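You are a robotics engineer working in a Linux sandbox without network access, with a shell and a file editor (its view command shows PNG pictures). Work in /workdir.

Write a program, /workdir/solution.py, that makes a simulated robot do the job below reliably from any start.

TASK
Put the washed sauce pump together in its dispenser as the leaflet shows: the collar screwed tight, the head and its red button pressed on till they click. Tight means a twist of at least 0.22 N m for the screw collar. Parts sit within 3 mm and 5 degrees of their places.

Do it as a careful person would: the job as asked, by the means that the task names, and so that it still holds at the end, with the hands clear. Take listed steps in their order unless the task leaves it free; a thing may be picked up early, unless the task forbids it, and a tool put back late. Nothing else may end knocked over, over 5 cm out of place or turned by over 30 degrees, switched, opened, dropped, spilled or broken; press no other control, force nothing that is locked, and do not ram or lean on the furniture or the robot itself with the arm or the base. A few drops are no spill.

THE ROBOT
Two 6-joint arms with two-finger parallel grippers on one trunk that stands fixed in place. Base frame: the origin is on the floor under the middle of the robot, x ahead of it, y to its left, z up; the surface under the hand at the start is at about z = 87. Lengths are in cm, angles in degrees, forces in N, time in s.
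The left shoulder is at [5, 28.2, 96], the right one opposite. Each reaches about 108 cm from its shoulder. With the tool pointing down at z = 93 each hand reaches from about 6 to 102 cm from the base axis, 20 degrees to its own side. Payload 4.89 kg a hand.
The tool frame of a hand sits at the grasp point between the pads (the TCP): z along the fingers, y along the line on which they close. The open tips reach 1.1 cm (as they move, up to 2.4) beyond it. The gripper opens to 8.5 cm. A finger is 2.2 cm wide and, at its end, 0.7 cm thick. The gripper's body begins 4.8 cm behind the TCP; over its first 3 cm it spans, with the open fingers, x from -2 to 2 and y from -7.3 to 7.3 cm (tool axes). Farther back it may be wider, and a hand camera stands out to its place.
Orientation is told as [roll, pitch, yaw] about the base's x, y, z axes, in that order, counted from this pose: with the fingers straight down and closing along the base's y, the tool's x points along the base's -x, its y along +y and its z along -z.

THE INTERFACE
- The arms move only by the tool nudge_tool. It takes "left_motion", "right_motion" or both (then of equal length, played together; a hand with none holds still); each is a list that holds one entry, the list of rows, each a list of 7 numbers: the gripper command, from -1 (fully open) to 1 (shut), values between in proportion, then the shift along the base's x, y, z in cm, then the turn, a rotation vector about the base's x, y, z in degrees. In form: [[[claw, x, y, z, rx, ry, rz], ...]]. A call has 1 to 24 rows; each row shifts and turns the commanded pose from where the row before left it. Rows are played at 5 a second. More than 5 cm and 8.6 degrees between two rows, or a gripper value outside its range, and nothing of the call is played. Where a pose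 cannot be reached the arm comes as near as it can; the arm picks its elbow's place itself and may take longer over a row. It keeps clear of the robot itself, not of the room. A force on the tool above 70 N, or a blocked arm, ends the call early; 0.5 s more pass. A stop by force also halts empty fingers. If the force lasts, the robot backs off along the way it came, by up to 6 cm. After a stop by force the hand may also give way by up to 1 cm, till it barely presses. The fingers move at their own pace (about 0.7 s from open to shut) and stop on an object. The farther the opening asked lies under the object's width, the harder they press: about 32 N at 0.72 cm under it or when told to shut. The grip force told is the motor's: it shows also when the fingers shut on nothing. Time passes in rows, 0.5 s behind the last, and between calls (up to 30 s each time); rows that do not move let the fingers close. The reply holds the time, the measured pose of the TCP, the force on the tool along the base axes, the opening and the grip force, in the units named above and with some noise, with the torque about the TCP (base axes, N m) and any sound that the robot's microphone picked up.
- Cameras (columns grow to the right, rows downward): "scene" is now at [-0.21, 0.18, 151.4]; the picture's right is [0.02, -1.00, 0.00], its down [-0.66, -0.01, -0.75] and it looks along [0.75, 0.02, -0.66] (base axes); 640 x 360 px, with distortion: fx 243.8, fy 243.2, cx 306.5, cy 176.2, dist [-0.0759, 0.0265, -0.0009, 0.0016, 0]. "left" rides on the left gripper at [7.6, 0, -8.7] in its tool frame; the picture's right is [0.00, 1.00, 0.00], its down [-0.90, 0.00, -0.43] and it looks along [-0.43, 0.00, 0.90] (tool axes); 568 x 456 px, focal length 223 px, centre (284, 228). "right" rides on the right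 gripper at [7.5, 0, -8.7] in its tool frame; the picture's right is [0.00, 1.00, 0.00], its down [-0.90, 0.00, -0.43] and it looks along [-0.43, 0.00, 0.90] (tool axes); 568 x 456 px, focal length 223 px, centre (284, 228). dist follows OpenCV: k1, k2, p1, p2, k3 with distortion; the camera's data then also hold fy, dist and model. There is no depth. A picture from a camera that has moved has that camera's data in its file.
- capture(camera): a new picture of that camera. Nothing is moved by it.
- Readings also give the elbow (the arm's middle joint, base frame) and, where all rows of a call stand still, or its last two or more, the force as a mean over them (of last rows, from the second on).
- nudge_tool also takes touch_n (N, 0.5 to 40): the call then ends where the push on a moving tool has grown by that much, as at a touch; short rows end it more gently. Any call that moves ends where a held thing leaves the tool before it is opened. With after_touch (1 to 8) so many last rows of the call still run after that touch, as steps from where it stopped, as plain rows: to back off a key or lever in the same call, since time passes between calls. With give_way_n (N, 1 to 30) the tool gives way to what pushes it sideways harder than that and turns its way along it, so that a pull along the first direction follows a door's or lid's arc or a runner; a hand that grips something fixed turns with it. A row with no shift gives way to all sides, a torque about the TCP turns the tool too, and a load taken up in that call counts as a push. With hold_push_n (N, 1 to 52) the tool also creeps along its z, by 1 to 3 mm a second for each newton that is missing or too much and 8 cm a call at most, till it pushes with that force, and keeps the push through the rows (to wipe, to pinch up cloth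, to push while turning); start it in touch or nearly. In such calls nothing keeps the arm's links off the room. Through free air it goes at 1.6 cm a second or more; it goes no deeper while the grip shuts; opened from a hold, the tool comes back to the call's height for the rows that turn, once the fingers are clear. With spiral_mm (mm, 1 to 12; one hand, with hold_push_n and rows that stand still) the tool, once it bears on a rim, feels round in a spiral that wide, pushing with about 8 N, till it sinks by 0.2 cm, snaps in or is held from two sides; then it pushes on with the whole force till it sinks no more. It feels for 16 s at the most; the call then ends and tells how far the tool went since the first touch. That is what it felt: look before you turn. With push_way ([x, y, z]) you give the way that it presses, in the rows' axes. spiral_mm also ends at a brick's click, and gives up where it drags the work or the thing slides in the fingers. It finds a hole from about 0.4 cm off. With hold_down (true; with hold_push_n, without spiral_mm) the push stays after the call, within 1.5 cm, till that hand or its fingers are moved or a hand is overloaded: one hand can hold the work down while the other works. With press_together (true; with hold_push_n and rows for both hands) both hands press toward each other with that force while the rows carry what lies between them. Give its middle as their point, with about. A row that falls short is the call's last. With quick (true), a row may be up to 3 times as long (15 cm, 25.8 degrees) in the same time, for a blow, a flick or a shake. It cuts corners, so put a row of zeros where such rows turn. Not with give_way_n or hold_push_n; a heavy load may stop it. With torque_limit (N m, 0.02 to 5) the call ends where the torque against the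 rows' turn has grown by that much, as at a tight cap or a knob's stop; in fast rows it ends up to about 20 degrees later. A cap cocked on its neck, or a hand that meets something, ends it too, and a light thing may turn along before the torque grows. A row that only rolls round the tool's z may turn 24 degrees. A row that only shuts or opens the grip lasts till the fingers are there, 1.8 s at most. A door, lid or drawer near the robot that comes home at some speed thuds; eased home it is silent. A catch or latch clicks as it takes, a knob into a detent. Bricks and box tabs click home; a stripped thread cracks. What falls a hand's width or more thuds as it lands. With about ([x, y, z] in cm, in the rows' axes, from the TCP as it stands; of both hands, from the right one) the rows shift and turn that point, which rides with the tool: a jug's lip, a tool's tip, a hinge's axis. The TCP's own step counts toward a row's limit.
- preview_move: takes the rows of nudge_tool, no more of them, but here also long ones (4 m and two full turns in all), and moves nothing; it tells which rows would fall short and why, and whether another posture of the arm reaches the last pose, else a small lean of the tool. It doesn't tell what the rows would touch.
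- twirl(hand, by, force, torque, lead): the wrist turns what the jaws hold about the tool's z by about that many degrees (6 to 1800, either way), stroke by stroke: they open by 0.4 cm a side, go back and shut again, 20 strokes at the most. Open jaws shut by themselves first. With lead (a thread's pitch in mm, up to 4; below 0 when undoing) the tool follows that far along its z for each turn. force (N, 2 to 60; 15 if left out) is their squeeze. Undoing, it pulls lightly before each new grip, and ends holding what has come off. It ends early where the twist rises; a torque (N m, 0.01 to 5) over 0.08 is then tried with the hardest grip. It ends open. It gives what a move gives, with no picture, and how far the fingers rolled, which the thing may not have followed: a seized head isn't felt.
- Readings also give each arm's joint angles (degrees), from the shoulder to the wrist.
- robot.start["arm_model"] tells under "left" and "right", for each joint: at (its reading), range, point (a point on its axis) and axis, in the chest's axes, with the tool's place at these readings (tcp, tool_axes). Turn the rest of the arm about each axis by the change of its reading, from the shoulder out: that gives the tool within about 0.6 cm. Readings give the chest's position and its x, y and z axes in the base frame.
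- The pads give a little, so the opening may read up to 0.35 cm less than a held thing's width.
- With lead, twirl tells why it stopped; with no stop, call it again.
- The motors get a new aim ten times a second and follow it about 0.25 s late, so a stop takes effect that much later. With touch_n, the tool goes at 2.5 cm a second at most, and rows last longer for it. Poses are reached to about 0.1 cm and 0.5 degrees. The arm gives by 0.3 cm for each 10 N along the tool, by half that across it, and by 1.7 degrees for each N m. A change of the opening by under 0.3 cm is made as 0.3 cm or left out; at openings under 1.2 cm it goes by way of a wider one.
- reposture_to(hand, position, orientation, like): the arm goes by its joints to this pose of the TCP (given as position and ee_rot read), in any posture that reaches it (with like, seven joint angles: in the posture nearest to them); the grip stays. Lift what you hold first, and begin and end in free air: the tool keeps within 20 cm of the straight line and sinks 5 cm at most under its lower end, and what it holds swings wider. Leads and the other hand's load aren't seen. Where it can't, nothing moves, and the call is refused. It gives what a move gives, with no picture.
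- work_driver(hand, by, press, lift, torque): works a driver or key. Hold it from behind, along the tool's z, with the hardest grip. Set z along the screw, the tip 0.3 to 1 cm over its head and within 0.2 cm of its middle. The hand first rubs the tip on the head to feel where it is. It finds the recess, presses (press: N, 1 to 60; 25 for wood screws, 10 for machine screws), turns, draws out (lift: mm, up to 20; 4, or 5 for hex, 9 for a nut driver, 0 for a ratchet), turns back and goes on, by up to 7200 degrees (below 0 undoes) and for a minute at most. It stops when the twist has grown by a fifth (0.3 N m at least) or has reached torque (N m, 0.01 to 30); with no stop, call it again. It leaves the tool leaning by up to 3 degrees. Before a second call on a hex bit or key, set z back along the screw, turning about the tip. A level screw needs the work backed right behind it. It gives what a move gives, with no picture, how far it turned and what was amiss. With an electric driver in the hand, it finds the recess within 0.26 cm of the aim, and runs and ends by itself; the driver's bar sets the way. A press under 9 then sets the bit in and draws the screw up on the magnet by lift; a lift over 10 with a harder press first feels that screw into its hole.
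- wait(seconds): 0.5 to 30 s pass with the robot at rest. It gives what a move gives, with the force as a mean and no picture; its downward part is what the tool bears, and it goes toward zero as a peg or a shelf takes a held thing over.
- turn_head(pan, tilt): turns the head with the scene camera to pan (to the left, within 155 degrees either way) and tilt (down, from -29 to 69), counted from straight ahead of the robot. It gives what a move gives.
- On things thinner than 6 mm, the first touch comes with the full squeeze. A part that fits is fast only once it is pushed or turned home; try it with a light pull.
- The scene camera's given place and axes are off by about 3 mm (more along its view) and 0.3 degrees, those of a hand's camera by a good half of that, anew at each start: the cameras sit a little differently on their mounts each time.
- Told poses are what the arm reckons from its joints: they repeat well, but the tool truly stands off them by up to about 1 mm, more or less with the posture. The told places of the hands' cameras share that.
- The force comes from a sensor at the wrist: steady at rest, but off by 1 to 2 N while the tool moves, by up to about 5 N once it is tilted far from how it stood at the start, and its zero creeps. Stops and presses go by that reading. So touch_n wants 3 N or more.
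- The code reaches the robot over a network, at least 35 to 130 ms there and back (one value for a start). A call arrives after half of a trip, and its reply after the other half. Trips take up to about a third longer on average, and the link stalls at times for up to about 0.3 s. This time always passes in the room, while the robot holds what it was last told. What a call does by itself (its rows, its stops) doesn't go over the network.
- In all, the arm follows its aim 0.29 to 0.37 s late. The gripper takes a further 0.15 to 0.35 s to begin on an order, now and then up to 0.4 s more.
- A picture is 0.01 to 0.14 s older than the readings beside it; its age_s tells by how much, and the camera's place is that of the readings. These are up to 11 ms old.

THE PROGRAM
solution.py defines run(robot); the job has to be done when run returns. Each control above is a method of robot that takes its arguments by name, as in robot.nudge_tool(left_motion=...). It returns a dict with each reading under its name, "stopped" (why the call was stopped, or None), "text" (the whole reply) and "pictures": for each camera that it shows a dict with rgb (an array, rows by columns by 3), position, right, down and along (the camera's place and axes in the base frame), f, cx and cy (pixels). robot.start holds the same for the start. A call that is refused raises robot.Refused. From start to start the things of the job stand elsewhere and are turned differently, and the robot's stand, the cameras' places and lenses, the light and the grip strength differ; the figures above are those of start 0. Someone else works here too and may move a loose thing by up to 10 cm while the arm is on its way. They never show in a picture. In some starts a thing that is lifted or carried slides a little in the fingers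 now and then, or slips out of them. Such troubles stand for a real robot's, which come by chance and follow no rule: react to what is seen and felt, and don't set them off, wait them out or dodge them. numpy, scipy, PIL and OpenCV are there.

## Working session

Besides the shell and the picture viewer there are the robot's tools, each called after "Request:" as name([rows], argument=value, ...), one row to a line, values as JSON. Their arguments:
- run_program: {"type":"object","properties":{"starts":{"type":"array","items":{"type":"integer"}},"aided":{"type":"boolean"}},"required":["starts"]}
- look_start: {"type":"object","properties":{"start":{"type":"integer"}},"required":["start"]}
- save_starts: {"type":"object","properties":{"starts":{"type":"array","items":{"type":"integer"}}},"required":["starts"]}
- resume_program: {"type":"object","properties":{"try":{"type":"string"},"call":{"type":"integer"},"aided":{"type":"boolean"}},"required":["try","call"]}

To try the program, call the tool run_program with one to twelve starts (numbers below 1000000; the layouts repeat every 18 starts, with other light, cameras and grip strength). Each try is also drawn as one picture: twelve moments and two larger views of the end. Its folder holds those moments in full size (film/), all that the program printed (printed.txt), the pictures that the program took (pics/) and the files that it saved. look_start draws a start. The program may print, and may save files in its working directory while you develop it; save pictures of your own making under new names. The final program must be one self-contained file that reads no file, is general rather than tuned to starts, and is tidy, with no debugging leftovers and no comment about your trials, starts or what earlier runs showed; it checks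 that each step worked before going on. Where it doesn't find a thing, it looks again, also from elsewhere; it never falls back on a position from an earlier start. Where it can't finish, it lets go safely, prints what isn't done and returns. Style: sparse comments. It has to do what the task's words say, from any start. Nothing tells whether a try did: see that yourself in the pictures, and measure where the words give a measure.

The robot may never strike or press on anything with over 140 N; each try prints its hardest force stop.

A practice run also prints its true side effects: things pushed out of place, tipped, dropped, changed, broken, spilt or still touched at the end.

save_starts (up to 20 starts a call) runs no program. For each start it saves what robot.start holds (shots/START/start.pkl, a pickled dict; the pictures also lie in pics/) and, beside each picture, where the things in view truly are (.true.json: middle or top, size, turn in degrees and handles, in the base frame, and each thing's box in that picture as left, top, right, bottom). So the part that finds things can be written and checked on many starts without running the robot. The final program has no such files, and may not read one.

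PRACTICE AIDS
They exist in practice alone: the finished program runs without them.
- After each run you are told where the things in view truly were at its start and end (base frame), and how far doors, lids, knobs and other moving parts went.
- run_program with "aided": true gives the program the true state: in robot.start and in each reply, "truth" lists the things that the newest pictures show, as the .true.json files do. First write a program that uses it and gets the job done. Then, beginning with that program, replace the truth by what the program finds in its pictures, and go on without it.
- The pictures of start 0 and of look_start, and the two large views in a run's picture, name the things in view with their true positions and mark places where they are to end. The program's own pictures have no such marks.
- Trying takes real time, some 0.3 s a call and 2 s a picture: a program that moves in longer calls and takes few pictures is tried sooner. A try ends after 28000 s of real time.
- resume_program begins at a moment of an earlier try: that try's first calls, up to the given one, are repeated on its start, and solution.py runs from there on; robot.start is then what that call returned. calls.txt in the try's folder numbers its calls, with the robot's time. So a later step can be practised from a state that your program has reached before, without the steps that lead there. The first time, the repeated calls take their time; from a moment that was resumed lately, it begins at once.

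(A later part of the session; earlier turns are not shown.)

```bash
cd /workdir && cat src/d_motion.py src/e_scene.py src/f_plan.py
```

```text
# ---------------------------------------------------------------- moving

OPEN = 8.5
CRUISE = COUNTER + 12.5
STILL = (0,) * 6


def tip_reach(width):
    """How far the finger tips stand beyond the TCP."""
    return np.sqrt(5.75 ** 2 - (width / 2 - 0.55) ** 2) - 3.3


@functools.cache
def gripper_balls(width):
    """Rows of x, y, z, radius in the tool's frame that cover the gripper."""
    half, tip = width / 2, tip_reach(width)
    pivot, knuckle = np.array([half + 2.55, tip - 5.1]), np.array([5.55 + 0.08 * width, -6.35 - 0.28 * width])
    finger = [(x, half + out, tip - back, 0) for x in (-1.1, 0, 1.1)
              for back, thick in ((0, 0.7), (0.7, 1.25), (1.6, 1.3), (2.6, 1.3), (3.6, 1.3)) for out in (0, thick)]
    for x in (-1, 1):
        finger += [(0.6 * x, half + 1.6, tip - 4.1, 0.8), (1.1 * x, *pivot, 0.95),
                   (1.3 * x, *(pivot + (1.3, -7.7)) / 2, 0.8)]
        finger += [(0.6 * x, *(pivot + share * (knuckle - pivot)), 0.9) for share in (0.35, 0.7, 1)]
    body = [(0, 0, -10.3, 3.8), (0, 0, -14, 4.3), (0, 0, -18, 4.3), (0, 0, -24.2, 6.3), (7.7, 0, -9.2, 1.9), (5.5, 0, -11.5, 1.7)]
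    body += [(-4.5, y, z, 1.3) for y in (-0.8, 0.8) for z in (-9.1, -11.2)]
    return np.concatenate([finger, np.multiply(finger, [1, -1, 1, 1]), body])


class Hand:
    UPPER_ARM, FOREARM, OFFSET, WRIST, TOOL = 42.5, 39.2, 13.3, 10.0, 24.2

    def __init__(self, robot, side):
        self.robot, self.side = robot, side
        self.sign = 1 if side == 'left' else -1
        self.base = np.add(robot.start['chest position'], robot.start['arm_model'][side]['point'][0])
        self.mount = Pose()
        self.opening = OPEN
        self.load = None
        self.clicks = 0
        self.read(robot.start)

    def read(self, reply):
        def reading(name):
            return np.array(reply[f'{self.side}_{name}'], float)
        self.pose = Pose(reading('position'), Rotation.from_euler('xyz', reading('ee_rot'), degrees=True).as_matrix() @ DOWN)
        self.force, self.torque = reading('contact_force'), reading('torque')
        self.width, self.squeeze = float(reading('gripper_width')), float(reading('gripper_force'))
        self.reply = reply
        self.clicks += any(line.startswith('heard') and ('snap' in line or 'click' in line) for line in reply['text'].splitlines())

    @property
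    def holding(self):
        return self.width > self.opening + 0.15

    @property
    def carried(self):
        return Thing(self.load.shape, self.pose @ self.load.pose)

    def wrist(self, position, axis):
        """For a TCP and tool axis: the arm's sideways axis, the tool's x at zero roll and the forearm's end."""
        centre = position - self.TOOL * axis
        way = centre - self.base
        across = heading(90 + bearing(way) + self.sign * np.degrees(np.arcsin(np.minimum(1, self.OFFSET / norm(way[..., :2])))))
        link = unit(np.cross(axis, across))
        return across, -link, centre - self.WRIST * link + self.sign * self.OFFSET * across

    def roll(self, pose):
        zero = self.wrist(pose.p, pose.z)[1]
        return np.degrees(np.arctan2(dot(np.cross(pose.x, zero), pose.z), dot(pose.x, zero)))

    def rolled(self, position, axis, roll):
        x = turn(axis, -roll) @ self.wrist(position, axis)[1]
        return Pose(position, np.array([x, np.cross(axis, x), axis]).T)

    def slack(self, pose):
        """How far inside the arm's reach a pose is; below zero, it is not to be had."""
        across, _, end = self.wrist(pose.p, pose.z)
        span = norm(end - self.base)
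        return np.min([80.0 - span, span - 22, (170 - abs(self.roll(pose))) / 2, 100 * (0.88 - abs(dot(pose.z, across)))], 0)

    def room(self, poses, things, width):
        """How far the fingers, and the rest of the gripper and the arm, stay off the things at a row of poses."""
        across, _, end = self.wrist(poses.p, poses.z)
        span, way = np.minimum(norm(end - self.base), 81)[:, None], unit(end - self.base)
        along = (span ** 2 + self.UPPER_ARM ** 2 - self.FOREARM ** 2) / (2 * span)
        elbow = self.base + along * way + np.sqrt(np.maximum(self.UPPER_ARM ** 2 - along ** 2, 0)) * np.cross(way, across)
        arm = ([end - self.sign * across * out for out in (6, self.OFFSET)]
               + [end + share * (elbow - end) for share in (0, 0.2, 0.4, 0.6)])
        balls = gripper_balls(round(width, 2))
        radii = np.concatenate([balls[:, 3], [5.5] * len(arm)])
        gaps = clearance(things, np.concatenate([poses @ balls[:, :3], np.stack(arm, 1)], 1), radii)
        return gaps[:, radii == 0].min(1), gaps[:, radii > 0].min(1)

    def gaps(self, poses, things):
        """The least room that the arm and its load have at a row of poses."""
        room = np.minimum(*self.room(poses, things, self.opening))
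        if self.load:
            room = np.minimum(room, clearance(things, poses @ (self.load.pose @ self.load.shape.skin)).min(1))
        return room

    def between(self, start, end, step, swivel):
        """Poses from start to end; the wrist rolls the way round that its joint allows."""
        first, last = self.roll(start), self.roll(end)
        axis, lean = unit(np.cross(start.z, end.z)), angle_between(start.z, end.z)
        count = int(max(1, np.ceil(norm(end.p - start.p) / step), np.ceil(np.hypot(lean, last - first) / swivel)))
        while True:
            poses = [self.rolled(start.p + s * (end.p - start.p), turn(axis, s * lean) @ start.z, first + s * (last - first))
                     for s in np.arange(1, count + 1) / count]
            if max(norm(turn_vector(b.R @ a.R.T)) for a, b in zip([start] + poses, poses)) < 8.3 or count > 100:
                return poses
            count += 1 + count // 4

    def route(self, goal, things):
        """A clear way to the goal: straight if it is near, else over all that may stand on the counter."""
        start = self.pose
        ends = Pose.row([start, goal])
        lowest = (ends @ (self.load.pose @ self.load.shape.skin) if self.load else ends @ [2.4 * Z])[..., 2].min(1)
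        floors = ends.p[:, 2] + np.maximum(0, CRUISE - lowest)
        options = [[]] if norm((goal.p - start.p)[:2]) < 7 or lowest.min() >= CRUISE else []
        for rise, draw in itertools.product((0, 3, 6, 10, 15, 21), (0, 6, 12, 20)):
            over = [Pose([*pose.p[:2], floors.max() + rise], pose.R) for pose in (start, goal)]
            near = [pose.shifted(-draw * unit((pose.p - self.base) * [1, 1, 0])) for pose in over]
            options += [near, [over[0], near[1]], [near[0], over[1]]] if draw else [over]
            if not rise:
                options.append([Pose([*pose.p[:2], floor], pose.R) for pose, floor in zip(near, floors)])
        options.sort(key=lambda vias: norm(np.diff(Pose.row([start, *vias, goal]).p, axis=0)).sum())
        needed = self.gaps(ends, things) - 0.1
        for margin, vias in itertools.product((2.0, 0.8), options):
            stops = [start, *vias, goal]
            if self.slack(Pose.row(stops[1:])).min() < -0.5:
                continue
            legs = [(a, b) for a, b in zip(stops, stops[1:]) if norm(b.p - a.p) > 0.01 or b is goal]
            poses = Pose.row([pose for a, b in legs for pose in self.between(a, b, 1.2, 5)])
            wanted = (needed + 0.12 * margin * norm(poses.p[:, None] - ends.p)).min(1)
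            if (self.slack(poses).min() > min(-0.5, self.slack(start) - 0.1)
                    and np.all(self.gaps(poses, things) >= np.minimum(wanted, margin))):
                pace = (1.6, 5) if self.load else (3.5, 7)
                return [pose for a, b in legs for pose in self.between(a, b, *pace) + [b]]
        raise Trouble('there is no clear way for the arm')

    def play(self, rows, **options):
        """Plays rows of shift and turn, and tells why they were stopped, if they were."""
        claw = float(np.clip(1 - 2 * self.opening / OPEN, -1, 1))
        rows = [[claw, *map(float, row)] for row in rows]
        for first in range(0, len(rows), 24):
            self.read(self.robot.nudge_tool(**{f'{self.side}_motion': [rows[first:first + 24]]}, **options))
            if self.load and not self.holding:
                raise Trouble('it slipped out of the fingers')
            if self.reply['stopped']:
                break
        return self.reply['stopped']

    def follow(self, poses, rest=0, **options):
        rows = [[*(b.p - a.p), *turn_vector(b.R @ a.R.T)] for a, b in zip([self.pose] + poses, poses)]
        return self.play(rows + [STILL] * rest, **options)

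    def slide(self, goal, speed=5.0, **options):
        """Goes straight to a pose, at a speed in cm a second."""
        return self.follow(self.between(self.pose, goal, speed / 5, 4.0), **options)

    def grip(self, opening):
        self.opening = float(np.clip(opening, 0, OPEN))
        return self.play([STILL] * 3)


# ---------------------------------------------------------------- knowing where things are

# For the search: a part's colour, the radius of its spot and the heights of that spot over what it lies on.
SPOTS = {'gasket': ('green', 3.2, [0.9]), 'bush': ('orange', 1.5, [1.2]), 'ring': ('yellow', 1.2, [0.8]),
         'button': ('red', 1.4, [0.8]), 'plunger': ('blue', 1.0, [1.1]), 'collar': ('black', 2.5, [3.2]),
         'barrel': ('white', 1.6, [1.8, 8.6]), 'head': ('white', 1.6, [1.5]), 'spring': ('steel', 1.1, [1.2, 3.6]),
         'ball': ('steel', 0.8, [0.8])}
TWO_ENDED = ('ring', 'spring')


def enough(name):
    """The match above which a part counts as seen."""
    return {'ball': 0.15, 'spring': 0.2}.get(name, 0.33)


def attitudes(name):
    """The ways in which a part may stand or lie, roughly: for each, its turns about the vertical."""
    rolls = {'ball': (0,), 'ring': (0, 40, 90), 'spring': (0, 90), 'barrel': (0, 180, 85), 'plunger': (0, 93),
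             'head': (0, 30, -30, 90, -90, 160, -160)}.get(name, (0, 180, 45, 90, 135))
    return [[turn(Z, yaw) @ turn(X, roll) for yaw in range(0, 360 if roll % 180 or name == 'head' else 1, 30)] for roll in rolls]


def find_spout(head, views, others):
    """Turns the head about its own axis to where the views show its spout."""
    body, spout = Thing(Shape(head.shape.pieces[0]), head.pose), Shape(*head.shape.pieces[1:])
    if match(body, views, others) > 0.2:
        head.pose = max((head.pose @ Pose(R=turn(Z, angle)) for angle in range(0, 360, 6)),
                        key=lambda pose: match(Thing(spout, pose), views[:3], [body, *others], scale=3))
        refine([head], [FREE], views, others)


class Scene:
    def __init__(self):
        self.board = Thing(BOARD, Pose([62, 0, BOARD_TOP]))
        self.dispenser = Thing(DISPENSER, self.board.pose)
        self.sheet = Thing(SHEET, Pose())
        self.loose, self.fitted = {}, {}
        self.clues = {}  # where a missing part was last
        self.misses = []  # where the fingers shut on nothing

    def things(self, *but):
        fixed = [Thing(shape, self.board.pose) for shape in SOCKETS + KEEP_OUT] + [Thing(LEAFLET, self.sheet.pose)]
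        return fixed + [thing for thing in (self.board, self.dispenser, *self.fitted.values(), *self.loose.values())
                        if all(thing is not other for other in but)]

    def screens(self, *but):
        """The things that may hide others."""
        return [thing for thing in self.things(*but) if thing.shape not in KEEP_OUT]

    def pump(self):
        return [self.dispenser, *self.fitted.values()]

    def ground(self, points):
        """The height of what lies under some points."""
        on_board = self.board.distance(points * [1, 1, 0] + (BOARD_TOP - 0.4) * Z) < 0
        on_dispenser = norm((points - self.dispenser.pose.p)[..., :2]) < 5.0
        return np.where(on_dispenser, BOARD_TOP + 9.7, np.where(on_board, BOARD_TOP, COUNTER))

    def rested(self, shape, pose):
        points = pose @ shape.skin
        return pose.shifted(Z * (self.ground(points) - points[:, 2]).max())

    def free_spot(self, name):
        """A place on the counter, in front of the board, to set a part down at."""
        spots = self.board.pose @ [(-17, aside, COUNTER - BOARD_TOP) for aside in (0, 10, -10, 20, -20)]
        others = [part for other, part in self.loose.items() if other != name]
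        return max(spots, key=lambda spot: min([8.0] + [norm((spot - part.middle)[:2]) for part in others]))

    def find_board(self, views):
        self.board.pose = sweep(self.board, views, 24, 1.2, np.arange(-20, 21, 4))[0]
        refine([self.board], [UPRIGHT], views, scales=(6, 4, 3, 2, 1.4, 1))
        self.dispenser.pose = self.board.pose
        self.sheet.pose = self.board.pose @ Pose([20, 10, COUNTER - BOARD_TOP])
        return match(self.board, views) > 0.2

    def find_fixtures(self, views):
        self.sheet.pose = sweep(self.sheet, views, 5, 0.5, np.arange(-10, 11, 2))[0]
        refine([self.sheet], [UPRIGHT], views, scales=(3, 2, 1.4, 1))
        self.track_dispenser(views)

    def track_dispenser(self, views):
        """Refits the dispenser to the views; what is fitted to it goes along."""
        def fitted_from(pose):
            stack = [Thing(part.shape, part.pose.shifted(pose.p - self.dispenser.pose.p)) for part in self.fitted.values()]
            found = Thing(DISPENSER, pose)
            refine([found], [LEVEL], views, stack)
            return found.pose, match(found, views, stack)
        pose, score = fitted_from(self.dispenser.pose)
        if score < 0.35:
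            pose, score = max((pose, score), fitted_from(sweep(self.dispenser, views, 12, 0.4)[0]), key=lambda fit: fit[1])
        if score < 0.25:
            raise Trouble('the dispenser is not to be seen')
        for part in self.fitted.values():
            part.pose = part.pose.shifted(pose.p - self.dispenser.pose.p)
        self.dispenser.pose = pose

    def bore_holds(self, name, view):
        """From above, the empty bore ends in black; the ball is lighter and has a dark ring round it, which the spring hides."""
        grid = np.arange(-0.3, 0.31, 0.06)
        centres = self.fitted['barrel'].pose @ [0, 0, 9.8] + [(x, y, -8.6) for x in grid for y in grid]
        middle, ring, beyond, wall = (view.sample(view.image.mean(2), view.project(centres[:, None] + radius * heading(np.arange(0, 360, 10))))
                                      for radius in (0.35, 1.0, 1.25, 1.6))
        if name == 'ball':
            return np.median(middle) > 0.18 * np.median(wall)
        return np.percentile(beyond / (ring + 1e-3), 25, axis=1).max() < 2.15

    def label_bearing(self, views):
        """Which way the dispenser's red label faces; if that is square to the board, the board's edges tell it more finely."""
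        angles = np.arange(0, 360, 0.5)
        outward = heading(angles)[:, None]
        points = self.dispenser.pose.p + 5.3 * outward + np.arange(1.5, 8, 0.1)[:, None] * Z
        total, weights = np.zeros((2, *points.shape[:2]))
        for view in views:
            weight = ramp(dot(unit((view.camera.p - points) * [1, 1, 0]), outward), 0.4, 1) ** 2
            weight *= view.sample(view.beside(self.loose.values()), view.project(points))
            total, weights = total + weight * view.sample(view.mask('red'), view.project(points)), weights + weight
        red = ndimage.uniform_filter1d(total / (weights + 1e-3), 8, axis=1).max(1)
        stretches, count = ndimage.label(ndimage.grey_closing(red, 30) > 0.4)
        if count:
            label = angles[stretches == 1 + np.bincount(stretches)[1:].argmax()]
            if abs(np.ptp(label) - LABEL_SPAN) < 8:
                square = bearing(-self.board.pose.x)
                return square if abs(wrap(label.mean() - square)) < 2 else label.mean()
        return None

    def calibrate(self, views, hands):
        """Fits the cameras' mounts to the things that stand flat at a known height."""
        flat = [part for name, part in self.loose.items() if SPOTS[name][0] != 'steel' and name != 'button' and part.pose.tilt < 0.5
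                and abs(self.rested(part.shape, part.pose).p[2] - part.pose.p[2]) < 0.02]
        others = self.screens(self.board, self.dispenser, *flat)
        refine([self.dispenser, self.board, *flat], [LEVEL] + [UPRIGHT] * (1 + len(flat)), views, others, hands=hands)

    def fit(self, name, pose, views):
        """A part fitted to the views from a guess, and how well it matches them."""
        part, others = Thing(SHAPES[name], pose), self.screens(self.loose.get(name))
        others = [thing for thing in others if thing.distance(part.middle[None])[0] < 12]
        refine([part], [FREE], views, others)
        if name == 'head':
            find_spout(part, views, others)
        if name == 'ball' or (name in TWO_ENDED and part.pose.tilt > 90):
            part.pose = part.pose.turned(part.pose.R.T if name == 'ball' else turn(part.pose.x, 180), part.middle)
        score = match(part, views, others)
        if min(part.pose.tilt, 180 - part.pose.tilt) < (12 if name == 'spring' else 4.5):
            level = Thing(part.shape, part.pose.turned(swing(part.pose.z, np.sign(part.pose.z[2]) * Z), part.middle))
            rested = self.rested(part.shape, level.pose)
            resting = abs(rested.p[2] - level.pose.p[2]) < (0.45 if name in ('spring', 'ball') else 0.22)
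            level.pose = rested if resting else level.pose
            refine([level], [UPRIGHT if resting else (1, 1, 1, 0.01, 0.01, 20)], views, others, (1.4, 1, 0.8))
            part, score = level, max(score, match(level, views, others))
        if SPOTS[name][0] == 'steel' and clearance(others, part.middle[None])[0] < 0.45:
            return part, 0.0
        afloat = abs(clearance(others, part.pose @ part.shape.skin).min())
        return part, score * (1 - 0.6 * ramp(afloat, 0.25, 1.0))

    def track(self, name, views):
        """Refits a loose part, either way up, to close views; it is forgotten if they do not show it."""
        part = self.loose[name]
        fits = [self.fit(name, part.pose, views)]
        if name in ('gasket', 'bush', 'collar', 'head', 'button'):
            fits.append(self.fit(name, part.pose.turned(turn(part.pose.x, 180), part.middle), views))
        found, score = max(fits, key=lambda fit: fit[1] + 0.02 * fit[0].pose.z[2])
        if score < enough(name):
            self.lose(name, part.middle)
            return False
        self.loose[name] = found
        return True

    def lose(self, name, near):
        self.loose.pop(name, None)
        self.clues[name] = near

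    def spots(self, name, views, around, reach):
        """Places that look like a part, each with its strength, the strongest first."""
        colour, size, heights = SPOTS[name]
        points = around + np.dstack(np.meshgrid(*[np.arange(-span, span, 0.25) for span in reach], [0.0]))
        known = [Thing(LEAFLET, self.sheet.pose)]
        if colour not in HUES:
            known += [self.dispenser, *self.fitted.values(), *(part for other, part in self.loose.items() if other != name)]
        found = []
        for height in heights:
            points[..., 2] = self.ground(points) + height
            found += vote(colour, size, points, views, known)
        barred = [thing for thing in self.things() if thing.shape in (LEAFLET, *KEEP_OUT)]
        return [(spot, strength) for spot, strength in sorted(found, key=lambda found: -found[1])[:30]
                if clearance(barred, spot[None])[0] > 0][:8]

    def search(self, name, views, around, reach=(25.5, 46)):
        """Looks for a part within a reach, ahead and aside, round a point."""
        shape, others = SHAPES[name], self.screens(self.loose.get(name))
        anchor = 1.2 * Z if name in ('head', 'plunger') else shape.middle
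        yaws = (-10, 0, 10) if shape.radius > 4 else (0,)
        best, most, spots = None, enough(name), self.spots(name, views, around, reach)
        for spot, strength in spots:
            if most > 0.55 or (most > 0.35 and strength < 0.6 * spots[0][1]):
                break
            near = sorted([view for view in views if view.sees(spot[None] + Z, others)[0]],
                          key=lambda view: norm(view.camera.p - spot))[:6]
            if len(near) < 2:
                continue
            guesses = [max((sweep(Thing(shape, self.rested(shape, Pose(spot - R @ anchor, R))), near[:4],
                                  min(1.8, 0.5 * shape.radius), 0.3, yaws) for R in turns), key=lambda guess: guess[1])
                       for turns in attitudes(name)]
            for pose, outline in guesses:
                if outline < 0.7 * max(guess[1] for guess in guesses) and pose is not guesses[0][0]:
                    continue
                part, score = self.fit(name, pose, near)
                score *= 1 - 0.1 * ramp(part.pose.tilt, 0, 180)
                if score > most and sum(norm(part.middle - miss) < 1 for miss in self.misses) < 2:
                    best, most = part, score
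        if best:
            self.loose[name] = best
            self.clues.pop(name, None)
        return best is not None


# ---------------------------------------------------------------- choosing a grasp

@dataclass(frozen=True)
class Grip:
    """A stretch of a part's axis where the jaws may take it, how deep they should, and how far off the axis."""
    low: float
    high: float
    width: float
    depth: float
    squeeze: float = 0.8
    offset: float = 0.0


GRIPS = {'gasket': [Grip(0.4, 0.8, 1.25, 0.33, squeeze=0.4, offset=1.575)],
         'barrel': [Grip(8.8, 9.8, 3.3, 0.85), Grip(6.2, 8.2, 2.8, 1.2)],
         'ball': [Grip(0.8, 0.8, 1.6, 0.5, squeeze=0.45)],
         'spring': [Grip(3.1, 4.5, 2.1, 1.3, squeeze=0.5)],
         'plunger': [Grip(7.0, 9.2, 1.2, 2.0)],
         'bush': [Grip(0.8, 1.8, 3.2, 0.85)],
         'collar': [Grip(2.0, 4.5, 5.5, 1.7)],
         'ring': [Grip(0.0, 1.2, 2.5, 0.9)],
         'head': [Grip(0.0, 2.42, 3.4, 1.8, squeeze=3.4)],
         'button': [Grip(0.0, 1.1, 3.0, 0.8, squeeze=3.0)]}
SPINS = Pose(R=np.array([turn(Z, angle) for angle in range(0, 360, 15)]))
STANDOFF, RELEASE = 4.5, 0.9


@dataclass
class Plan:
    cost: float
    hand: Hand
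    grip: Grip
    opening: float
    hold: Pose  # the tool in the part's frame
    goal: Pose  # where the part is let go
    final: bool


@functools.cache
def holds(name):
    """Ways to hold a part, as cost, grip and the tool's pose in the part's frame, cheapest first."""
    found = []
    for grip, lean in itertools.product(GRIPS[name], range(-170, 190, 10)):
        R = turn(Y, lean) @ DOWN
        line = np.linspace(grip.low, grip.high, 15)[:, None] * Z
        anchor = line[7] + (line[-1] - line[7]) * np.cos(np.radians(lean))
        for depth, shift in itertools.product({0.15, 0.33, (0.33 + grip.depth) / 2, grip.depth}, (0, 0.45, -0.45, 0.8, -0.8)):
            tip = Pose(anchor + R @ [shift, grip.offset, depth], R)
            x, _, z = tip.local(line).T
            firm = min(np.minimum(-z, 2 * (1.1 - np.abs(x))).max(), grip.depth)
            if firm > 0.14 and not (shift and grip.offset):
                cost = 1.5 * (1 - firm / grip.depth) + 2.5 * (firm < 0.3) + 0.5 * abs(shift) + abs(lean) / 1000
                found.append((cost, grip, tip.backed(tip_reach(grip.width))))
    return sorted(found, key=lambda hold: hold[0])


def strain(hand, tools, widths, things, aside, limit):
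    """What it costs to bring a hand to each of a row of poses from some way aside; endless if it cannot be done."""
    lean, slack = 180 - tools.tilt, np.min([hand.slack(near) for near in (tools, tools.shifted(aside), tools.backed(STANDOFF))], 0)
    cost = lean / 30 + 0.5 * ramp(slack, 4, 0) + np.abs(hand.roll(tools)) / 600
    cost[(lean > 62) | (slack < 0.3)] = np.inf
    for width, shift, least, good in ((widths[0], 0, 0.07, 0.07), (widths[1], 0, 0.07, 0.07), (widths[1], 0.5 * Z, 0.07, 0.55),
                                      (widths[1], aside / 2, 0.2, 0.6), (widths[1], aside, 0.3, 0.6)):
        live = np.flatnonzero(cost < limit)
        if len(live):
            fingers, body = hand.room(tools.shifted(shift)[live], things, width)
            cost[live] += np.where((fingers < least) | (body < 0.4), np.inf, 2.5 * np.maximum(good - fingers, 0) + 0.2 * ramp(body, 2, 0.4))
    return np.where(cost < limit, cost, np.inf)


def fingers_clear(grip, holds_, part, opening):
    """Whether the gripper, at a row of poses in the part's frame, touches the part with its pads alone."""
    def gaps(width):
        balls = gripper_balls(round(width, 2))
        return (part.distance(holds_ @ balls[:, :3]) - balls[:, 3]).min(1)
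    return (gaps(grip.width) > -0.12) & (gaps(opening) > 0.15)


def plan_grasp(hand, name, part, things, destination, limit, tried):
    """The best way for a hand to take a part so that it can bring it to a destination, or None.

    The destination gives, for a hand, a grip, a hold and a cost limit, the cost and the pose to let the part go at.
    Poses of the tool like those already tried cost more."""
    best, shape = None, part.shape
    level = part.pose.R.T @ np.cross(Z, part.pose.z)
    spins = SPINS @ Pose(R=turn(Z, bearing(level) - 90 if name != 'head' and part.pose.tilt > 1 else 0))
    for cost, grip, hold in holds(name):
        if cost >= limit:
            break
        spun = spins @ hold
        tools = part.pose @ spun
        if (180 - tools.tilt).min() / 30 + cost >= limit:
            continue
        if name != 'head':
            end, goal = destination(hand, grip, hold, limit - cost)
        for gap, tight in ((0.4, 0),) if grip.offset else ((1.0, 0), (0.6, 0.25), (0.35, 0.7)):
            spent, opening = cost + tight + (0 if name == 'head' else end), grip.width + 2 * gap
            if spent >= limit:
                break
            costs = spent + strain(hand, tools, (grip.width, opening), things, -STANDOFF * tools.z, limit - spent)
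            costs[~fingers_clear(grip, spun, shape, opening)] = np.inf
            for tool in tried:
                costs += 1.2 * ((norm(tools.p - tool.p) < 1.5) & (tools.x @ tool.x + tools.y @ tool.y > 1.85))
            for index in np.argsort(costs):
                total = costs[index]
                if total >= limit:
                    break
                if name == 'head':
                    end, goal = destination(hand, grip, spun[index], limit - total)
                    total += end
                if total < limit:
                    turned = goal if name == 'head' else goal @ spins[index].inverse()
                    best, limit = Plan(total, hand, grip, opening, spun[index], turned, False), total - 0.03
    return best
```

```bash
cd /workdir && cat src/x_fault.py src/x_cfg.py src/x_res.py res.py ed.py; cat src/x_dev.py | head -170; cat t21.py; ls runs | tail -20
```

```text
class FaultJob(DevJob):
    def __init__(self, robot):
        super().__init__(robot)
        self.rng = np.random.default_rng([SEED, int(abs(robot.start['left_position'][0]) * 1000 + abs(robot.start['right_position'][1]) * 77)])
        self.drops = {n for n in SEATS if self.rng.random() < P_DROP.get(n, P_DROP['*'])}
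        self.skews = {n for n in SEATS if self.rng.random() < P_SKEW and n != 'ball'}
        self.no_press = self.rng.random() < P_PRESS
        self.yaw_off = self.rng.choice([-1, 1]) * self.rng.uniform(5, 15) * (self.rng.random() < P_PRESS)
        log('FAULTS', self.drops, self.skews, self.no_press, self.yaw_off)

    def travel(self, hand, pose):
        if hand.load and self.now in self.drops:
            self.drops.discard(self.now)
            poses = hand.route(pose, self.scene.things())
            k = int(self.rng.integers(0, len(poses)))
            if k > 18:
                hand.follow(poses[:k - 10]); poses = poses[k - 10:]; k = 10
            poses = poses[:k + 3]
            claw = lambda w: float(np.clip(1 - 2 * w / OPEN, -1, 1))
            rows = [[claw(hand.opening if i < k else hand.width + 0.8), *map(float, b.p - a.p), *map(float, turn_vector(b.R @ a.R.T))]
                    for i, (a, b) in enumerate(zip([hand.pose] + poses, poses))]
            rows.append([claw(hand.width + 0.8)] + [0.0] * 6)
            hand.read(self.robot.nudge_tool(**{hand.side + '_motion': [rows]}))
            brief('DROP', self.now, 'call', self.robot.calls, (hand.pose.p - self.scene.dispenser.pose.p).round())
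            hand.grip(hand.opening)
        super().travel(hand, pose)

    def line_up(self, hand, name):
        entry, goal = super().line_up(hand, name)
        if name in self.skews:
            self.skews.discard(name)
            off = self.rng.uniform(0.25, 0.45) * heading(self.rng.uniform(0, 360))
            log('SKEW', name, off)
            hand.load.pose = hand.load.pose.shifted(off @ hand.pose.R)
        if name == 'head' and self.yaw_off:
            entry, goal = [p @ Pose(R=turn(Z, self.yaw_off)) for p in (entry, goal)]
        return entry, goal

    def press_held(self, hand, goal):
        if not self.no_press:
            return super().press_held(hand, goal)
        for _ in range(14):
            hand.play([(0, 0, -0.1, 0, 0, 0)] * 2)
            if hand.force[2] > (11 if self.now == 'head' else 3):
                break
        hand.play([(0, 0, max(hand.force[2] - 2, 0) / 90, 0, 0, 0)] * 3)


DevJob = FaultJob


class CockJob(FaultJob):
    cocked = False

    def still_sits(self, name, **where):
        seated = super().still_sits(name, **where)
        if name == 'collar' and P_COCK and not self.cocked:
            self.cocked = True
            return False
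        return seated


DevJob = CockJob


SEED = 3
P_DROP = {'*': 0.35, 'ball': 0.0, 'head': 0.8, 'gasket': 0.8, 'spring': 0.6}
P_SKEW = 0.0
P_PRESS = 0.0
P_COCK = 1


def run(robot):
    spy = Spy(robot); job = DevJob(spy); sc = job.scene
    D = pickle.loads(b'\x80\x04\x95\x01\t\x00\x00\x00\x00\x00\x00}\x94(\x8c\x05mount\x94]\x94(\x8c\x16numpy._core.multiarray\x94\x8c\x0c_reconstruct\x94\x93\x94\x8c\x05numpy\x94\x8c\x07ndarray\x94\x93\x94K\x00\x85\x94C\x01b\x94\x87\x94R\x94(K\x01K\x03\x85\x94h\x06\x8c\x05dtype\x94\x93\x94\x8c\x02f8\x94\x89\x88\x87\x94R\x94(K\x03\x8c\x01<\x94NNNJ\xff\xff\xff\xffJ\xff\xff\xff\xffK\x00t\x94b\x89C\x18\xfb$W\xf8\xf6D\x94?x\x89(i\x08e\xb8\xbfS\xa0\xfb\x9f\x8b\x87\xd6?\x94t\x94bh\x05h\x08K\x00\x85\x94h\n\x87\x94R\x94(K\x01K\x03K\x03\x86\x94h\x12\x89CH{\x87\x10\xbe\xfb\xff\xef?\xeb9\xf6\x11hV!?j)#j\xb2x`\xbf3\xba\x154G9 \xbf>\x16\x7fB\xed\xff\xef?0\x94f\x8b\xfcNq?\xf8\xfa\n\xdb\xd4y`?\xdc>6o\xb7Nq\xbf\x8dX\\\t\xe9\xff\xef?\x94t\x94b\x86\x94h\x05h\x08K\x00\x85\x94h\n\x87\x94R\x94(K\x01K\x03\x85\x94h\x12\x89C\x18\x81\x84\xadB\xfdZ\xaa?\x0e\xf5\xf0\xa7G\x13\xa8\xbfr\x91[)__\xc1\xbf\x94t\x94bh\x05h\x08K\x00\x85\x94h\n\x87\x94R\x94(K\x01K\x03K\x03\x86\x94h\x12\x89CH\xe6\\\xaf|\xfb\xff\xef?\xf9\xa5\x99.\x9e\xac\\?\xd3@\xc3aA@R?\xcb3\xf2O\xad\xb2\\\xbfff\xbd\x04\xfb\xff\xef?\xb1\x9bAG\xbe@U?\xa7<\xa7\xe4\xb86R\xbf\xa5S\xb0X\xeaHU\xbf\x86\xf06\xef\xfc\xff\xef?\x94t\x94b\x86\x94e\x8c\x03fix\x94]\x94(h\x05h\x08K\x00\x85\x94h\n\x87\x94R\x94(K\x01K\x03\x85\x94h\x12\x89C\x18\x9c\xc76\xb5\xc3|N@qK\xb2\xf5-u\xe3\xbf\xe4\xff\xec\x90=\xf3U@\x94t\x94bh\x05h\x08K\x00\x85\x94h\n\x87\x94R\x94(K\x01K\x03K\x03\x86\x94h\x12\x89CH\x19\xcf\x91\xc1\xff\xff\xef?\xa8uM \xcc\x9a??V7[Z\xaa\xa1\xc6>\x7fff\x11\xcd\x9a?\xbf\x91\x9f\xc5\xbf\xff\xff\xef?\x82\xfa\xec\xd5\x97v\x15?D\xd9\xfcQ\xdfL\xc6\xbe\xef^%\x06\xaev\x15\xbf\x1d\xd42\xfe\xff\xff\xef?\x94t\x94b\x86\x94h\x05h\x08K\x00\x85\x94h\n\x87\x94R\x94(K\x01K\x03\x85\x94h\x12\x89C\x18\x80\xf0\xae\xdf\x92\x7fN@\x86\xc4\x19#\xf0`\xe3\xbf\x88\x81\xd6JI\xf2U@\x94t\x94bh\x05h\x08K\x00\x85\x94h\n\x87\x94R\x94(K\x01K\x03K\x03\x86\x94h\x12\x89CH\x7f\xc0\x0b7\xf0\xff\xef?\x93\xe1\xf9\xd6\x8d\xb7o?\xecg\xfdy\x0f\x860\xbfe\x894"\xa2\xb7o\xbf\x8f\r\x06B\xf0\xff\xef?\xe0\x1c\x99\xad\x01\x9c#\xbf`\xd6\xb2\x8aO|0?\x81\xaa\x11d\xb9\xbc#?}`\xed\xe8\xff\xff\xef?\x94t\x94b\x86\x94h\x05h\x08K\x00\x85\x94h\n\x87\x94R\x94(K\x01K\x03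\x85\x94h\x12\x89C\x18o\xceFB\xa5qT@\xdf\xe2S5\xb2-$@\x08\xdd\xc2R/\xc0U@\x94t\x94bh\x05h\x08K\x00\x85\x94h\n\x87\x94R\x94(K\x01K\x03K\x03\x86\x94h\x12\x89CH\xee\xf4\xb3O\x02\xe9\xef?O\x05\xbf\x17\x85*\xb3?h\x87\x13\xd3\xf9\xc8\r?\x9eO[(\x85*\xb3\xbfik\x1fO\x02\xe9\xef?@_mWD+\x12?\x18\xfe\xfdI\x1e\xfb\n\xbf\x1cA%\x0f\xa5;\x13\xbf}\x19\xd8\xfd\xff\xff\xef?\x94t\x94b\x86\x94e\x8c\x05loose\x94}\x94(\x8c\x04ring\x94h\x05h\x08K\x00\x85\x94h\n\x87\x94R\x94(K\x01K\x03\x85\x94h\x12\x89C\x18\x1am\xcd\x88K\xa6Q@\x85\\\xac3\xce\x0eA\xc0\x9a7\xf4"\x1b\xc0U@\x94t\x94bh\x05h\x08K\x00\x85\x94h\n\x87\x94R\x94(K\x01K\x03K\x03\x86\x94h\x12\x89CHw\xb4\xbb\xbe\xa8\xfc\xef?"\x9f\x8d\xef\xe3=\x9d?\xea\xa7T\x04/\x04\xe1\xbe`\xbc\xbf\xef\xe3=\x9d\xbfV\x12\xc0\xbe\xa8\xfc\xef?\xc3\x0f\xd9\xb8\xc5\xac\xb5\xbe\xe2\xf8\xed\xba\x99\xee\xe0>\x8ev\r_\xaf\x8d\xb9>g\\\xfb\xff\xff\xff\xef?\x94t\x94b\x86\x94\x8c\x06button\x94h\x05h\x08K\x00\x85\x94h\n\x87\x94R\x94(K\x01K\x03\x85\x94h\x12\x89C\x18\xfb\xbf\x0fE\xd1\x04K@\x93\x80\x1d\xdd\x8d\xb4 @\tL\x14L8\xf3U@\x94t\x94bh\x05h\x08K\x00\x85\x94h\n\x87\x94R\x94(K\x01K\x03K\x03\x86\x94h\x12\x89CH\x0e\xbb\x1e\xeeU\xa5\xef?\n=m\x18\xa5\xfd\xc2\xbf[RX&\xbf\x1c\xa2>\xfb2m\x18\xa5\xfd\xc2?\x15\xc0\x1e\xeeU\xa5\xef?Bo\xd4\xcec\xd8\x86>\xa9{S\xd7Z\xc2\xa2\xbeq;\xc5\x19\xdb\xafw\xbe^\xfa\xff\xff\xff\xff\xef?\x94t\x94b\x86\x94\x8c\x04head\x94h\x05h\x08K\x00\x85\x94h\n\x87\x94R\x94(K\x01K\x03\x85\x94h\x12\x89C\x18\x83\xb6\x98\x83V\x02R@6\x8a>\xc8\x03\x0e7\xc0R\x83)\x02\xa4\x07V@\x94t\x94bh\x05h\x08K\x00\x85\x94h\n\x87\x94R\x94(K\x01K\x03K\x03\x86\x94h\x12\x89CH^\x9f\xb5\xf5Y\xc2\xef?$a|\xe4\xdc-\xb4?\x0f\x96xL)\xfd\xb7?\x88\xb9\xa9\x97Jk\xb3\xbf\x9ce+\xddh\xe3\xef?\xa1*h\xa0t\xd6\xa1\xbf\xe4\x8b>\x15\xb4\x9b\xb8\xbfm\x81i\x0e\xcf \x9c?\x0f\x81\x84u\xf5\xd6\xef?\x94t\x94b\x86\x94u\x8c\x06fitted\x94}\x94(\x8c\x06gasket\x94h\x05h\x08K\x00\x85\x94h\n\x87\x94R\x94(K\x01K\x03\x85\x94h\x12\x89C\x18\x18h\xad\xab\x12\x80N@c\tG!&\x1b\xe5\xbf\xc1-v\xe5\xbb\xa3X@\x94t\x94bh\x05h\x08K\x00\x85\x94h\n\x87\x94R\x94(K\x01K\x03K\x03\x86\x94h\x12\x89CH\x89?\xe0nk\xfe\xef?\xe5\xea\xca\xffjk\x90?hz(m=;\x87\xbf\xb9\xcdX\xcc\xceR\x90\xbf\xbc\x1dG\xf4\xac\xfe\xef?\xb5\xdcL\xefh\t\x81?\xb21Bp6\x80\x87?7\xf8\x0e\xa6\xc3\xa9\x80\xbf\xe5n\x9d\x800\xff\xef?\x94t\x94b\x86\x94\x8c\x06barrel\x94h\x05h\x08K\x00\x85\x94h\n\x87\x94R\x94(K\x01K\x03\x85\x94h\x12\x89C\x18A\xae\x82\x03\x9d\x84N@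\xea\xbfk\xbb\xef\xa7\xe2\xbf\xae\xb0\xe9\x89\xa9\xc3V@\x94t\x94bh\x05h\x08K\x00\x85\x94h\n\x87\x94R\x94(K\x01K\x03K\x03\x86\x94h\x12\x89CH\xe6\n\xae\x1d\'\xfc\xef?\x11\xdf\x854C_\x9f?\xcce\xa6\xda\nLE?\xd6u\x00=\x8e_\x9f\xbf*W\xb0#$\xfc\xef??7\xfc\xf1\xaeD]?\x8b\x9d\xfd\xb8^~C\xbf\xc9\xeb\xb0.\xaf\x94]\xbf\xc1\x9e\xf95\xfc\xff\xef?\x94t\x94b\x86\x94\x8c\x07plunger\x94h\x05h\x08K\x00\x85\x94h\n\x87\x94R\x94(K\x01K\x03\x85\x94h\x12\x89C\x18\xb8S\xff\x9e\xd9sN@\x19\x0b\xe8\xe7\x1e;\xe4\xbf\x92"gy\x00wX@\x94t\x94bh\x05h\x08K\x00\x85\x94h\n\x87\x94R\x94(K\x01K\x03K\x03\x86\x94h\x12\x89CH&W\xf9\xfa:\xf1\xef?X+iS\xaf\xb5\xae\xbf\x1bPhK\x18\\b?\x90_\x18.S\xb6\xae?\x08R6\xa7:\xf1\xef?\x9e\xc4\xd2\xe7\xef\xd9a\xbf\xbc\xfc\x15\x10\x84Aa\xbf\x9a\xa9\x05\xcb\xa1\xebb?<\x96\xfe\xc0\xf5\xff\xef?\x94t\x94b\x86\x94\x8c\x04bush\x94h\x05h\x08K\x00\x85\x94h\n\x87\x94R\x94(K\x01K\x03\x85\x94h\x12\x89C\x18?\xdb(\xe9RwN@\xc3\x1f\xc0{\xacV\xe5\xbf!9\xca\xa9\x95\x00Y@\x94t\x94bh\x05h\x08K\x00\x85\x94h\n\x87\x94R\x94(K\x01K\x03K\x03\x86\x94h\x12\x89CHp\xc8\xe92\xbc\xf6\xef?\x9c\x92?\xde7=\x9e\xbf/\x04z\xadB\x14\xa3?=\xe8\xe1n b\x9e?[\x83\x80\xb3Y\xfc\xef?/Ne`\x8cwj\xbf\xcf\x1a\xaaE\x94\x05\xa3\xbf\x151\xcbOQ\xbfq?\xb8\xc0\x8b|D\xfa\xef?\x94t\x94b\x86\x94\x8c\x06collar\x94h\x05h\x08K\x00\x85\x94h\n\x87\x94R\x94(K\x01K\x03\x85\x94h\x12\x89C\x18\xeb\x7fw\xaau{N@\xaa\x06\xea\x0e\x9a\xe8\xe3\xbfI\\\x05\xc0N\xa8X@\x94t\x94bh\x05h\x08K\x00\x85\x94h\n\x87\x94R\x94(K\x01K\x03K\x03\x86\x94h\x12\x89CHDZ\x88T]\x84\xef?\x85\xdc\x19\x06W\'\xc6?\xc7\x1a\xe6\x946\x1cT?\xeb\'L+q\'\xc6\xbf\x1f\x96n\xd7R\x84\xef?\xfa6u\xac\xd0Cj?\x01\x0b\xe4\x17\x11nE\xbf\xcf\x99H_\xdc\x9bk\xbf\x1c\x920\xa4\xf3\xff\xef?\x94t\x94b\x86\x94uu.')
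    for h, m in zip(job.hands, D['mount']): h.mount = Pose(*m); h.opening = h.width
    for t, p in zip((sc.board, sc.dispenser, sc.sheet), D['fix']): t.pose = Pose(*p)
    sc.loose = {n: Thing(SHAPES[n], Pose(*p)) for n, p in D['loose'].items()}
    sc.fitted = {n: Thing(SHAPES[n], Pose(*p)) for n, p in D['fitted'].items()}
    job.witness = job.hands['right' == 'right']; job.parked = {job.hands['right' == 'left']}
    try:
        exec("job.insist(job.screw,'collar'); print(job.find_label(), TRUTH['dispenser'])", dict(globals(), job=job, sc=sc, robot=spy))
    finally:
        pickle.dump(spy.shots, open('dev.pkl', 'wb'))
# res.py run call side 'python statements' : builds a program that goes on from a saved state
import sys,glob,subprocess
run,call,side,code=sys.argv[1:5]
f=[f for f in sorted(glob.glob(f'/workdir/runs/{run}/state*.pkl')) if int(f[-7:-4])<=int(call)][-1]
open('/workdir/src/x_res.py','w').write(f'''

def run(robot):
    spy = Spy(robot); job = DevJob(spy); sc = job.scene
    D = pickle.loads({open(f,'rb').read()!r})
    for h, m in zip(job.hands, D['mount']): h.mount = Pose(*m); h.opening = h.width
    for t, p in zip((sc.board, sc.dispenser, sc.sheet), D['fix']): t.pose = Pose(*p)
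    sc.loose = {{n: Thing(SHAPES[n], Pose(*p)) for n, p in D['loose'].items()}}
    sc.fitted = {{n: Thing(SHAPES[n], Pose(*p)) for n, p in D['fitted'].items()}}
    job.witness = job.hands['{side}' == 'right']; job.parked = {{job.hands['{side}' == 'left']}}
    try:
        exec({code!r}, dict(globals(), job=job, sc=sc, robot=spy))
    finally:
        pickle.dump(spy.shots, open('dev.pkl', 'wb'))
''')
subprocess.run(['/workdir/dev.sh',*sys.argv[5:],'x_res.py'])
def sub(f,a,b):
    f='/workdir/src/'+f; s=open(f).read(); assert s.count(a)==1,(f,s.count(a),a); open(f,'w').write(s.replace(a,b))
def swap(f,start,end,new):
    f='/workdir/src/'+f; s=open(f).read(); assert s.count(start)==1,(f,start); i=s.index(start); j=s.index(end,i+len(start)) if end else len(s)
    open(f,'w').write(s[:i]+new+s[j:])


import sys, traceback
np.set_printoptions(precision=2, suppress=True, linewidth=220)
LOG = open('log.txt', 'w')
BRIEF = []


def log(*a):
    print(*a, file=LOG, flush=True)


def brief(*a):
    log(*a)
    print(*a)


def rel(name):
    if name not in TRUTH or 'dispenser' not in TRUTH:
        return ''
    t = TRUTH[name]
    return f"true {np.subtract(t['centre'], [*TRUTH['dispenser']['centre'][:2], 0])} tilt {t['tilt']} yaw {t['yaw']}"


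class Spy:
    def __init__(self, robot):
        self.robot, self.start, self.shots, self.calls, self.Refused = robot, robot.start, [], 0, robot.Refused
        self.seen = []
        note_truth(robot.start)

    def __getattr__(self, name):
        def call(**kw):
            r = getattr(self.robot, name)(**kw)
            self.calls += 1
            note_truth(r)
            self.seen = [NAMES.get(t['name'], t['name']) for t in r.get('truth', [])]
            if name == 'nudge_tool':
                side = 'left' if 'left_motion' in kw else 'right'
                stack = [f.name for f in traceback.extract_stack()[:-1] if f.name not in ('run', 'insist', 'play', 'follow', 'slide', 'travel', 'wrapped', '<module>')]
                extra = [l[:160] for l in r['text'].split('\n') if any(w in l for w in ('heard', 'leant', 'reach', 'blocked', 'spiral', 'since the first'))]
                stop = r['stopped'] and ('TOUCH' if 'as much as was asked' in r['stopped'] else r['stopped'][:130])
                log(f"      {self.calls} t{r['time_s']:.0f} {'>'.join(stack[-2:])} {side[0]} {np.array(r[side + '_position'])} {np.array(r[side + '_ee_rot']).round()} w {r[side + '_gripper_width']} "
                    f"F {np.array(r[side + '_contact_force'])} Tz {r[side + '_torque'][2]}", stop or '', extra or '')
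            return r
        return call


def after(cls, name):
    def deco(f):
        old = getattr(cls, name)
        def wrapped(self, *a, **k):
            r = old(self, *a, **k)
            f(r, self, *a, **k)
            return r
        setattr(cls, name, wrapped)
    return deco


def err(name, part):
    return f"err {part.middle - TRUTH[name]['centre']} tilt {part.pose.tilt:.1f}/{TRUTH[name]['tilt']}" if name in TRUTH and part else ''


@after(Scene, 'search')
def _(r, sc, name, views, around, reach=0):
    p = sc.loose.get(name)
    log('  search', name, around, r, p and p.middle, p and round(match(p, views, sc.screens(p)), 2), err(name, p))


@after(Scene, 'track')
def _(r, sc, name, views):
    p = sc.loose.get(name)
    log('  track', name, r, p and p.middle, p and round(match(p, views, sc.screens(p)), 2), err(name, p))


@after(Scene, 'label_bearing')
def _(r, sc, views):
    log('  label', r, 'board', bearing(sc.board.pose.x))


@after(Scene, 'track_dispenser')
def _(r, sc, views):
    log('  dispenser', sc.dispenser.pose.p, sc.dispenser.pose.p[:2] - TRUTH['dispenser']['centre'][:2] if 'dispenser' in TRUTH else '')


@after(Job, 'plan')
def _(p, job, name, first=None):
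    if not p:
        return log('  plan', name, None)
    tool = job.scene.loose[name].pose @ p.hold
    log(f'  plan {name} {p.hand.side} cost {p.cost:.2f} final {p.final} lean {180 - tool.tilt:.0f}/{180 - (p.goal @ p.hold).tilt:.0f} open {p.opening:.2f} hold {p.hold.p}')


@after(Job, 'sits')
def _(r, job, name, *a, **k):
    p = job.scene.fitted.get(name) or job.scene.loose.get(name)
    log('  sits', name, r, p and f'{p.pose.p - job.seat(name).p} tilt {p.pose.tilt:.1f} yaw {bearing(p.pose.x):.1f}', '|', rel(name))


class DevJob(Job):
    def look(self, hand):
        r = self.robot.capture(camera=hand.side)
        pic = dict(r['pictures'][hand.side])
        view = View(pic, hand)
        pic['png'] = cv2.imencode('.png', pic.pop('rgb'))[1]
        self.robot.shots.append(dict(tag=getattr(self, 'now', ''), call=self.robot.calls, side=hand.side, pic=pic, p=hand.pose.p, R=hand.pose.R, width=hand.width,
                                     why=[f.name for f in traceback.extract_stack()[:-1] if f.name not in ('wrapped', 'circle')][-1], seen=self.robot.seen,
                                     truth=dict(TRUTH), mount=(hand.mount.p, hand.mount.R), load=hand.load and (hand.load.pose.p, hand.load.pose.R),
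                                     dispenser=self.scene.dispenser.pose.p, fitted={n: (t.pose.p, t.pose.R) for n, t in self.scene.fitted.items()}))
        return view

    def see_load(self, hand, name):
        before = Thing(hand.load.shape, hand.pose @ hand.load.pose)
        view = super().see_load(hand, name)
        part = Thing(hand.load.shape, hand.pose @ hand.load.pose)
        log(f'  load {name} m {match(before, [view]):.2f}>{match(part, [view]):.2f} before {err(name, before)} after {err(name, part)} w {hand.width}',
            f'disp {match(self.scene.dispenser, [view], [*self.scene.fitted.values(), part]):.2f}')
        if name in TRUTH and (norm(before.middle - TRUTH[name]['centre']) > 0.3 or (name != 'ball' and 4 < abs(before.pose.tilt - TRUTH[name]['tilt']) < 170)):
            log(f'SLID {name} call {self.robot.calls} before {err(name, before)} after {err(name, part)}')
        return view

    def put_on(self, hand, name):
        goal = super().put_on(hand, name)
        log(f'  STOP {name} {hand.carried.pose.p[2] - goal.p[2]:.2f}')
        return goal

    def insist(self, step, name):
        self.now = name
        log(f'== {step.__name__} {name} call {self.robot.calls}')
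        self.save()
        return super().insist(step, name)

    def recover(self, name):
        log('  RECOVER', name, sys.exc_info()[1] or '', self.robot.calls)
        print(f'  (call {self.robot.calls})')
        self.save()
        super().recover(name)

    def save(self):
        sc = self.scene
        pp = lambda t: (np.array(t.p), np.array(t.R))
        pickle.dump(dict(mount=[pp(h.mount) for h in self.hands], fix=[pp(t.pose) for t in (sc.board, sc.dispenser, sc.sheet)],
                         loose={n: pp(t.pose) for n, t in sc.loose.items()}, fitted={n: pp(t.pose) for n, t in sc.fitted.items()}),
                    open(f'state{self.robot.calls:03d}.pkl', 'wb'))


_trouble_init = Trouble.__init__


def trouble_init(self, *a):
    log('  TROUBLE', *a)
    _trouble_init(self, *a)


Trouble.__init__ = trouble_init


def run(robot):
    spy = Spy(robot)
    try:
        DevJob(spy).run()
    finally:
        pickle.dump(spy.shots, open('dev.pkl', 'wb'))
from vt import *
import multiprocessing as mp
def one(f):
    D=pickle.load(open(f,'rb')); name=D['name']; V=[mkview(x) for x in D['g']]
    sc=state(D['run'],[H('left'),H('right')],D['g'][0]['call']); sc.loose.pop(name,None); sc.fitted.pop(name,None)
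    c=np.array(D['t']['centre']); t=time.time()
    sp=sc.spots(name,V,D['mid'],D['reach'])
    ok=sc.search(name,V,D['mid'],D['reach']); p=sc.loose.get(name)
    d=[norm((s-c)[:2]) for s,w in sp]; k=int(np.argmin(d)) if d else -1
    good=ok and norm(p.middle-c)<0.6
    return good,f"{f.split('/')[-1][:-4]} n{len(V)} z {c[2]} tilt {D['t']['tilt']} rank {k} d {d[k] if d else 0:.1f} {'OK' if good else 'WRONG' if ok else 'MISS'} {p and (round(match(p,V,sc.screens(p)),2),round(p.pose.tilt))} {time.time()-t:.0f}s"
if __name__=='__main__':
    fs=sorted(sum([glob.glob(f'/workdir/v/se/{n}*') for n in sys.argv[2:]],[]))
    r=mp.Pool(2).map(one,fs,1)
    for g,l in r:
        if not g or sys.argv[1]=='all': print(l)
    print(sum(g for g,l in r),'of',len(r))
022_start103
022_start104
022_start105
023_start100
024_start100
025_start106
025_start107
025_start108
025_start109
025_start110
025_start111
026_start112
026_start113
026_start114
026_start115
026_start116
026_start117
026_start118
026_start119
027_start119
```

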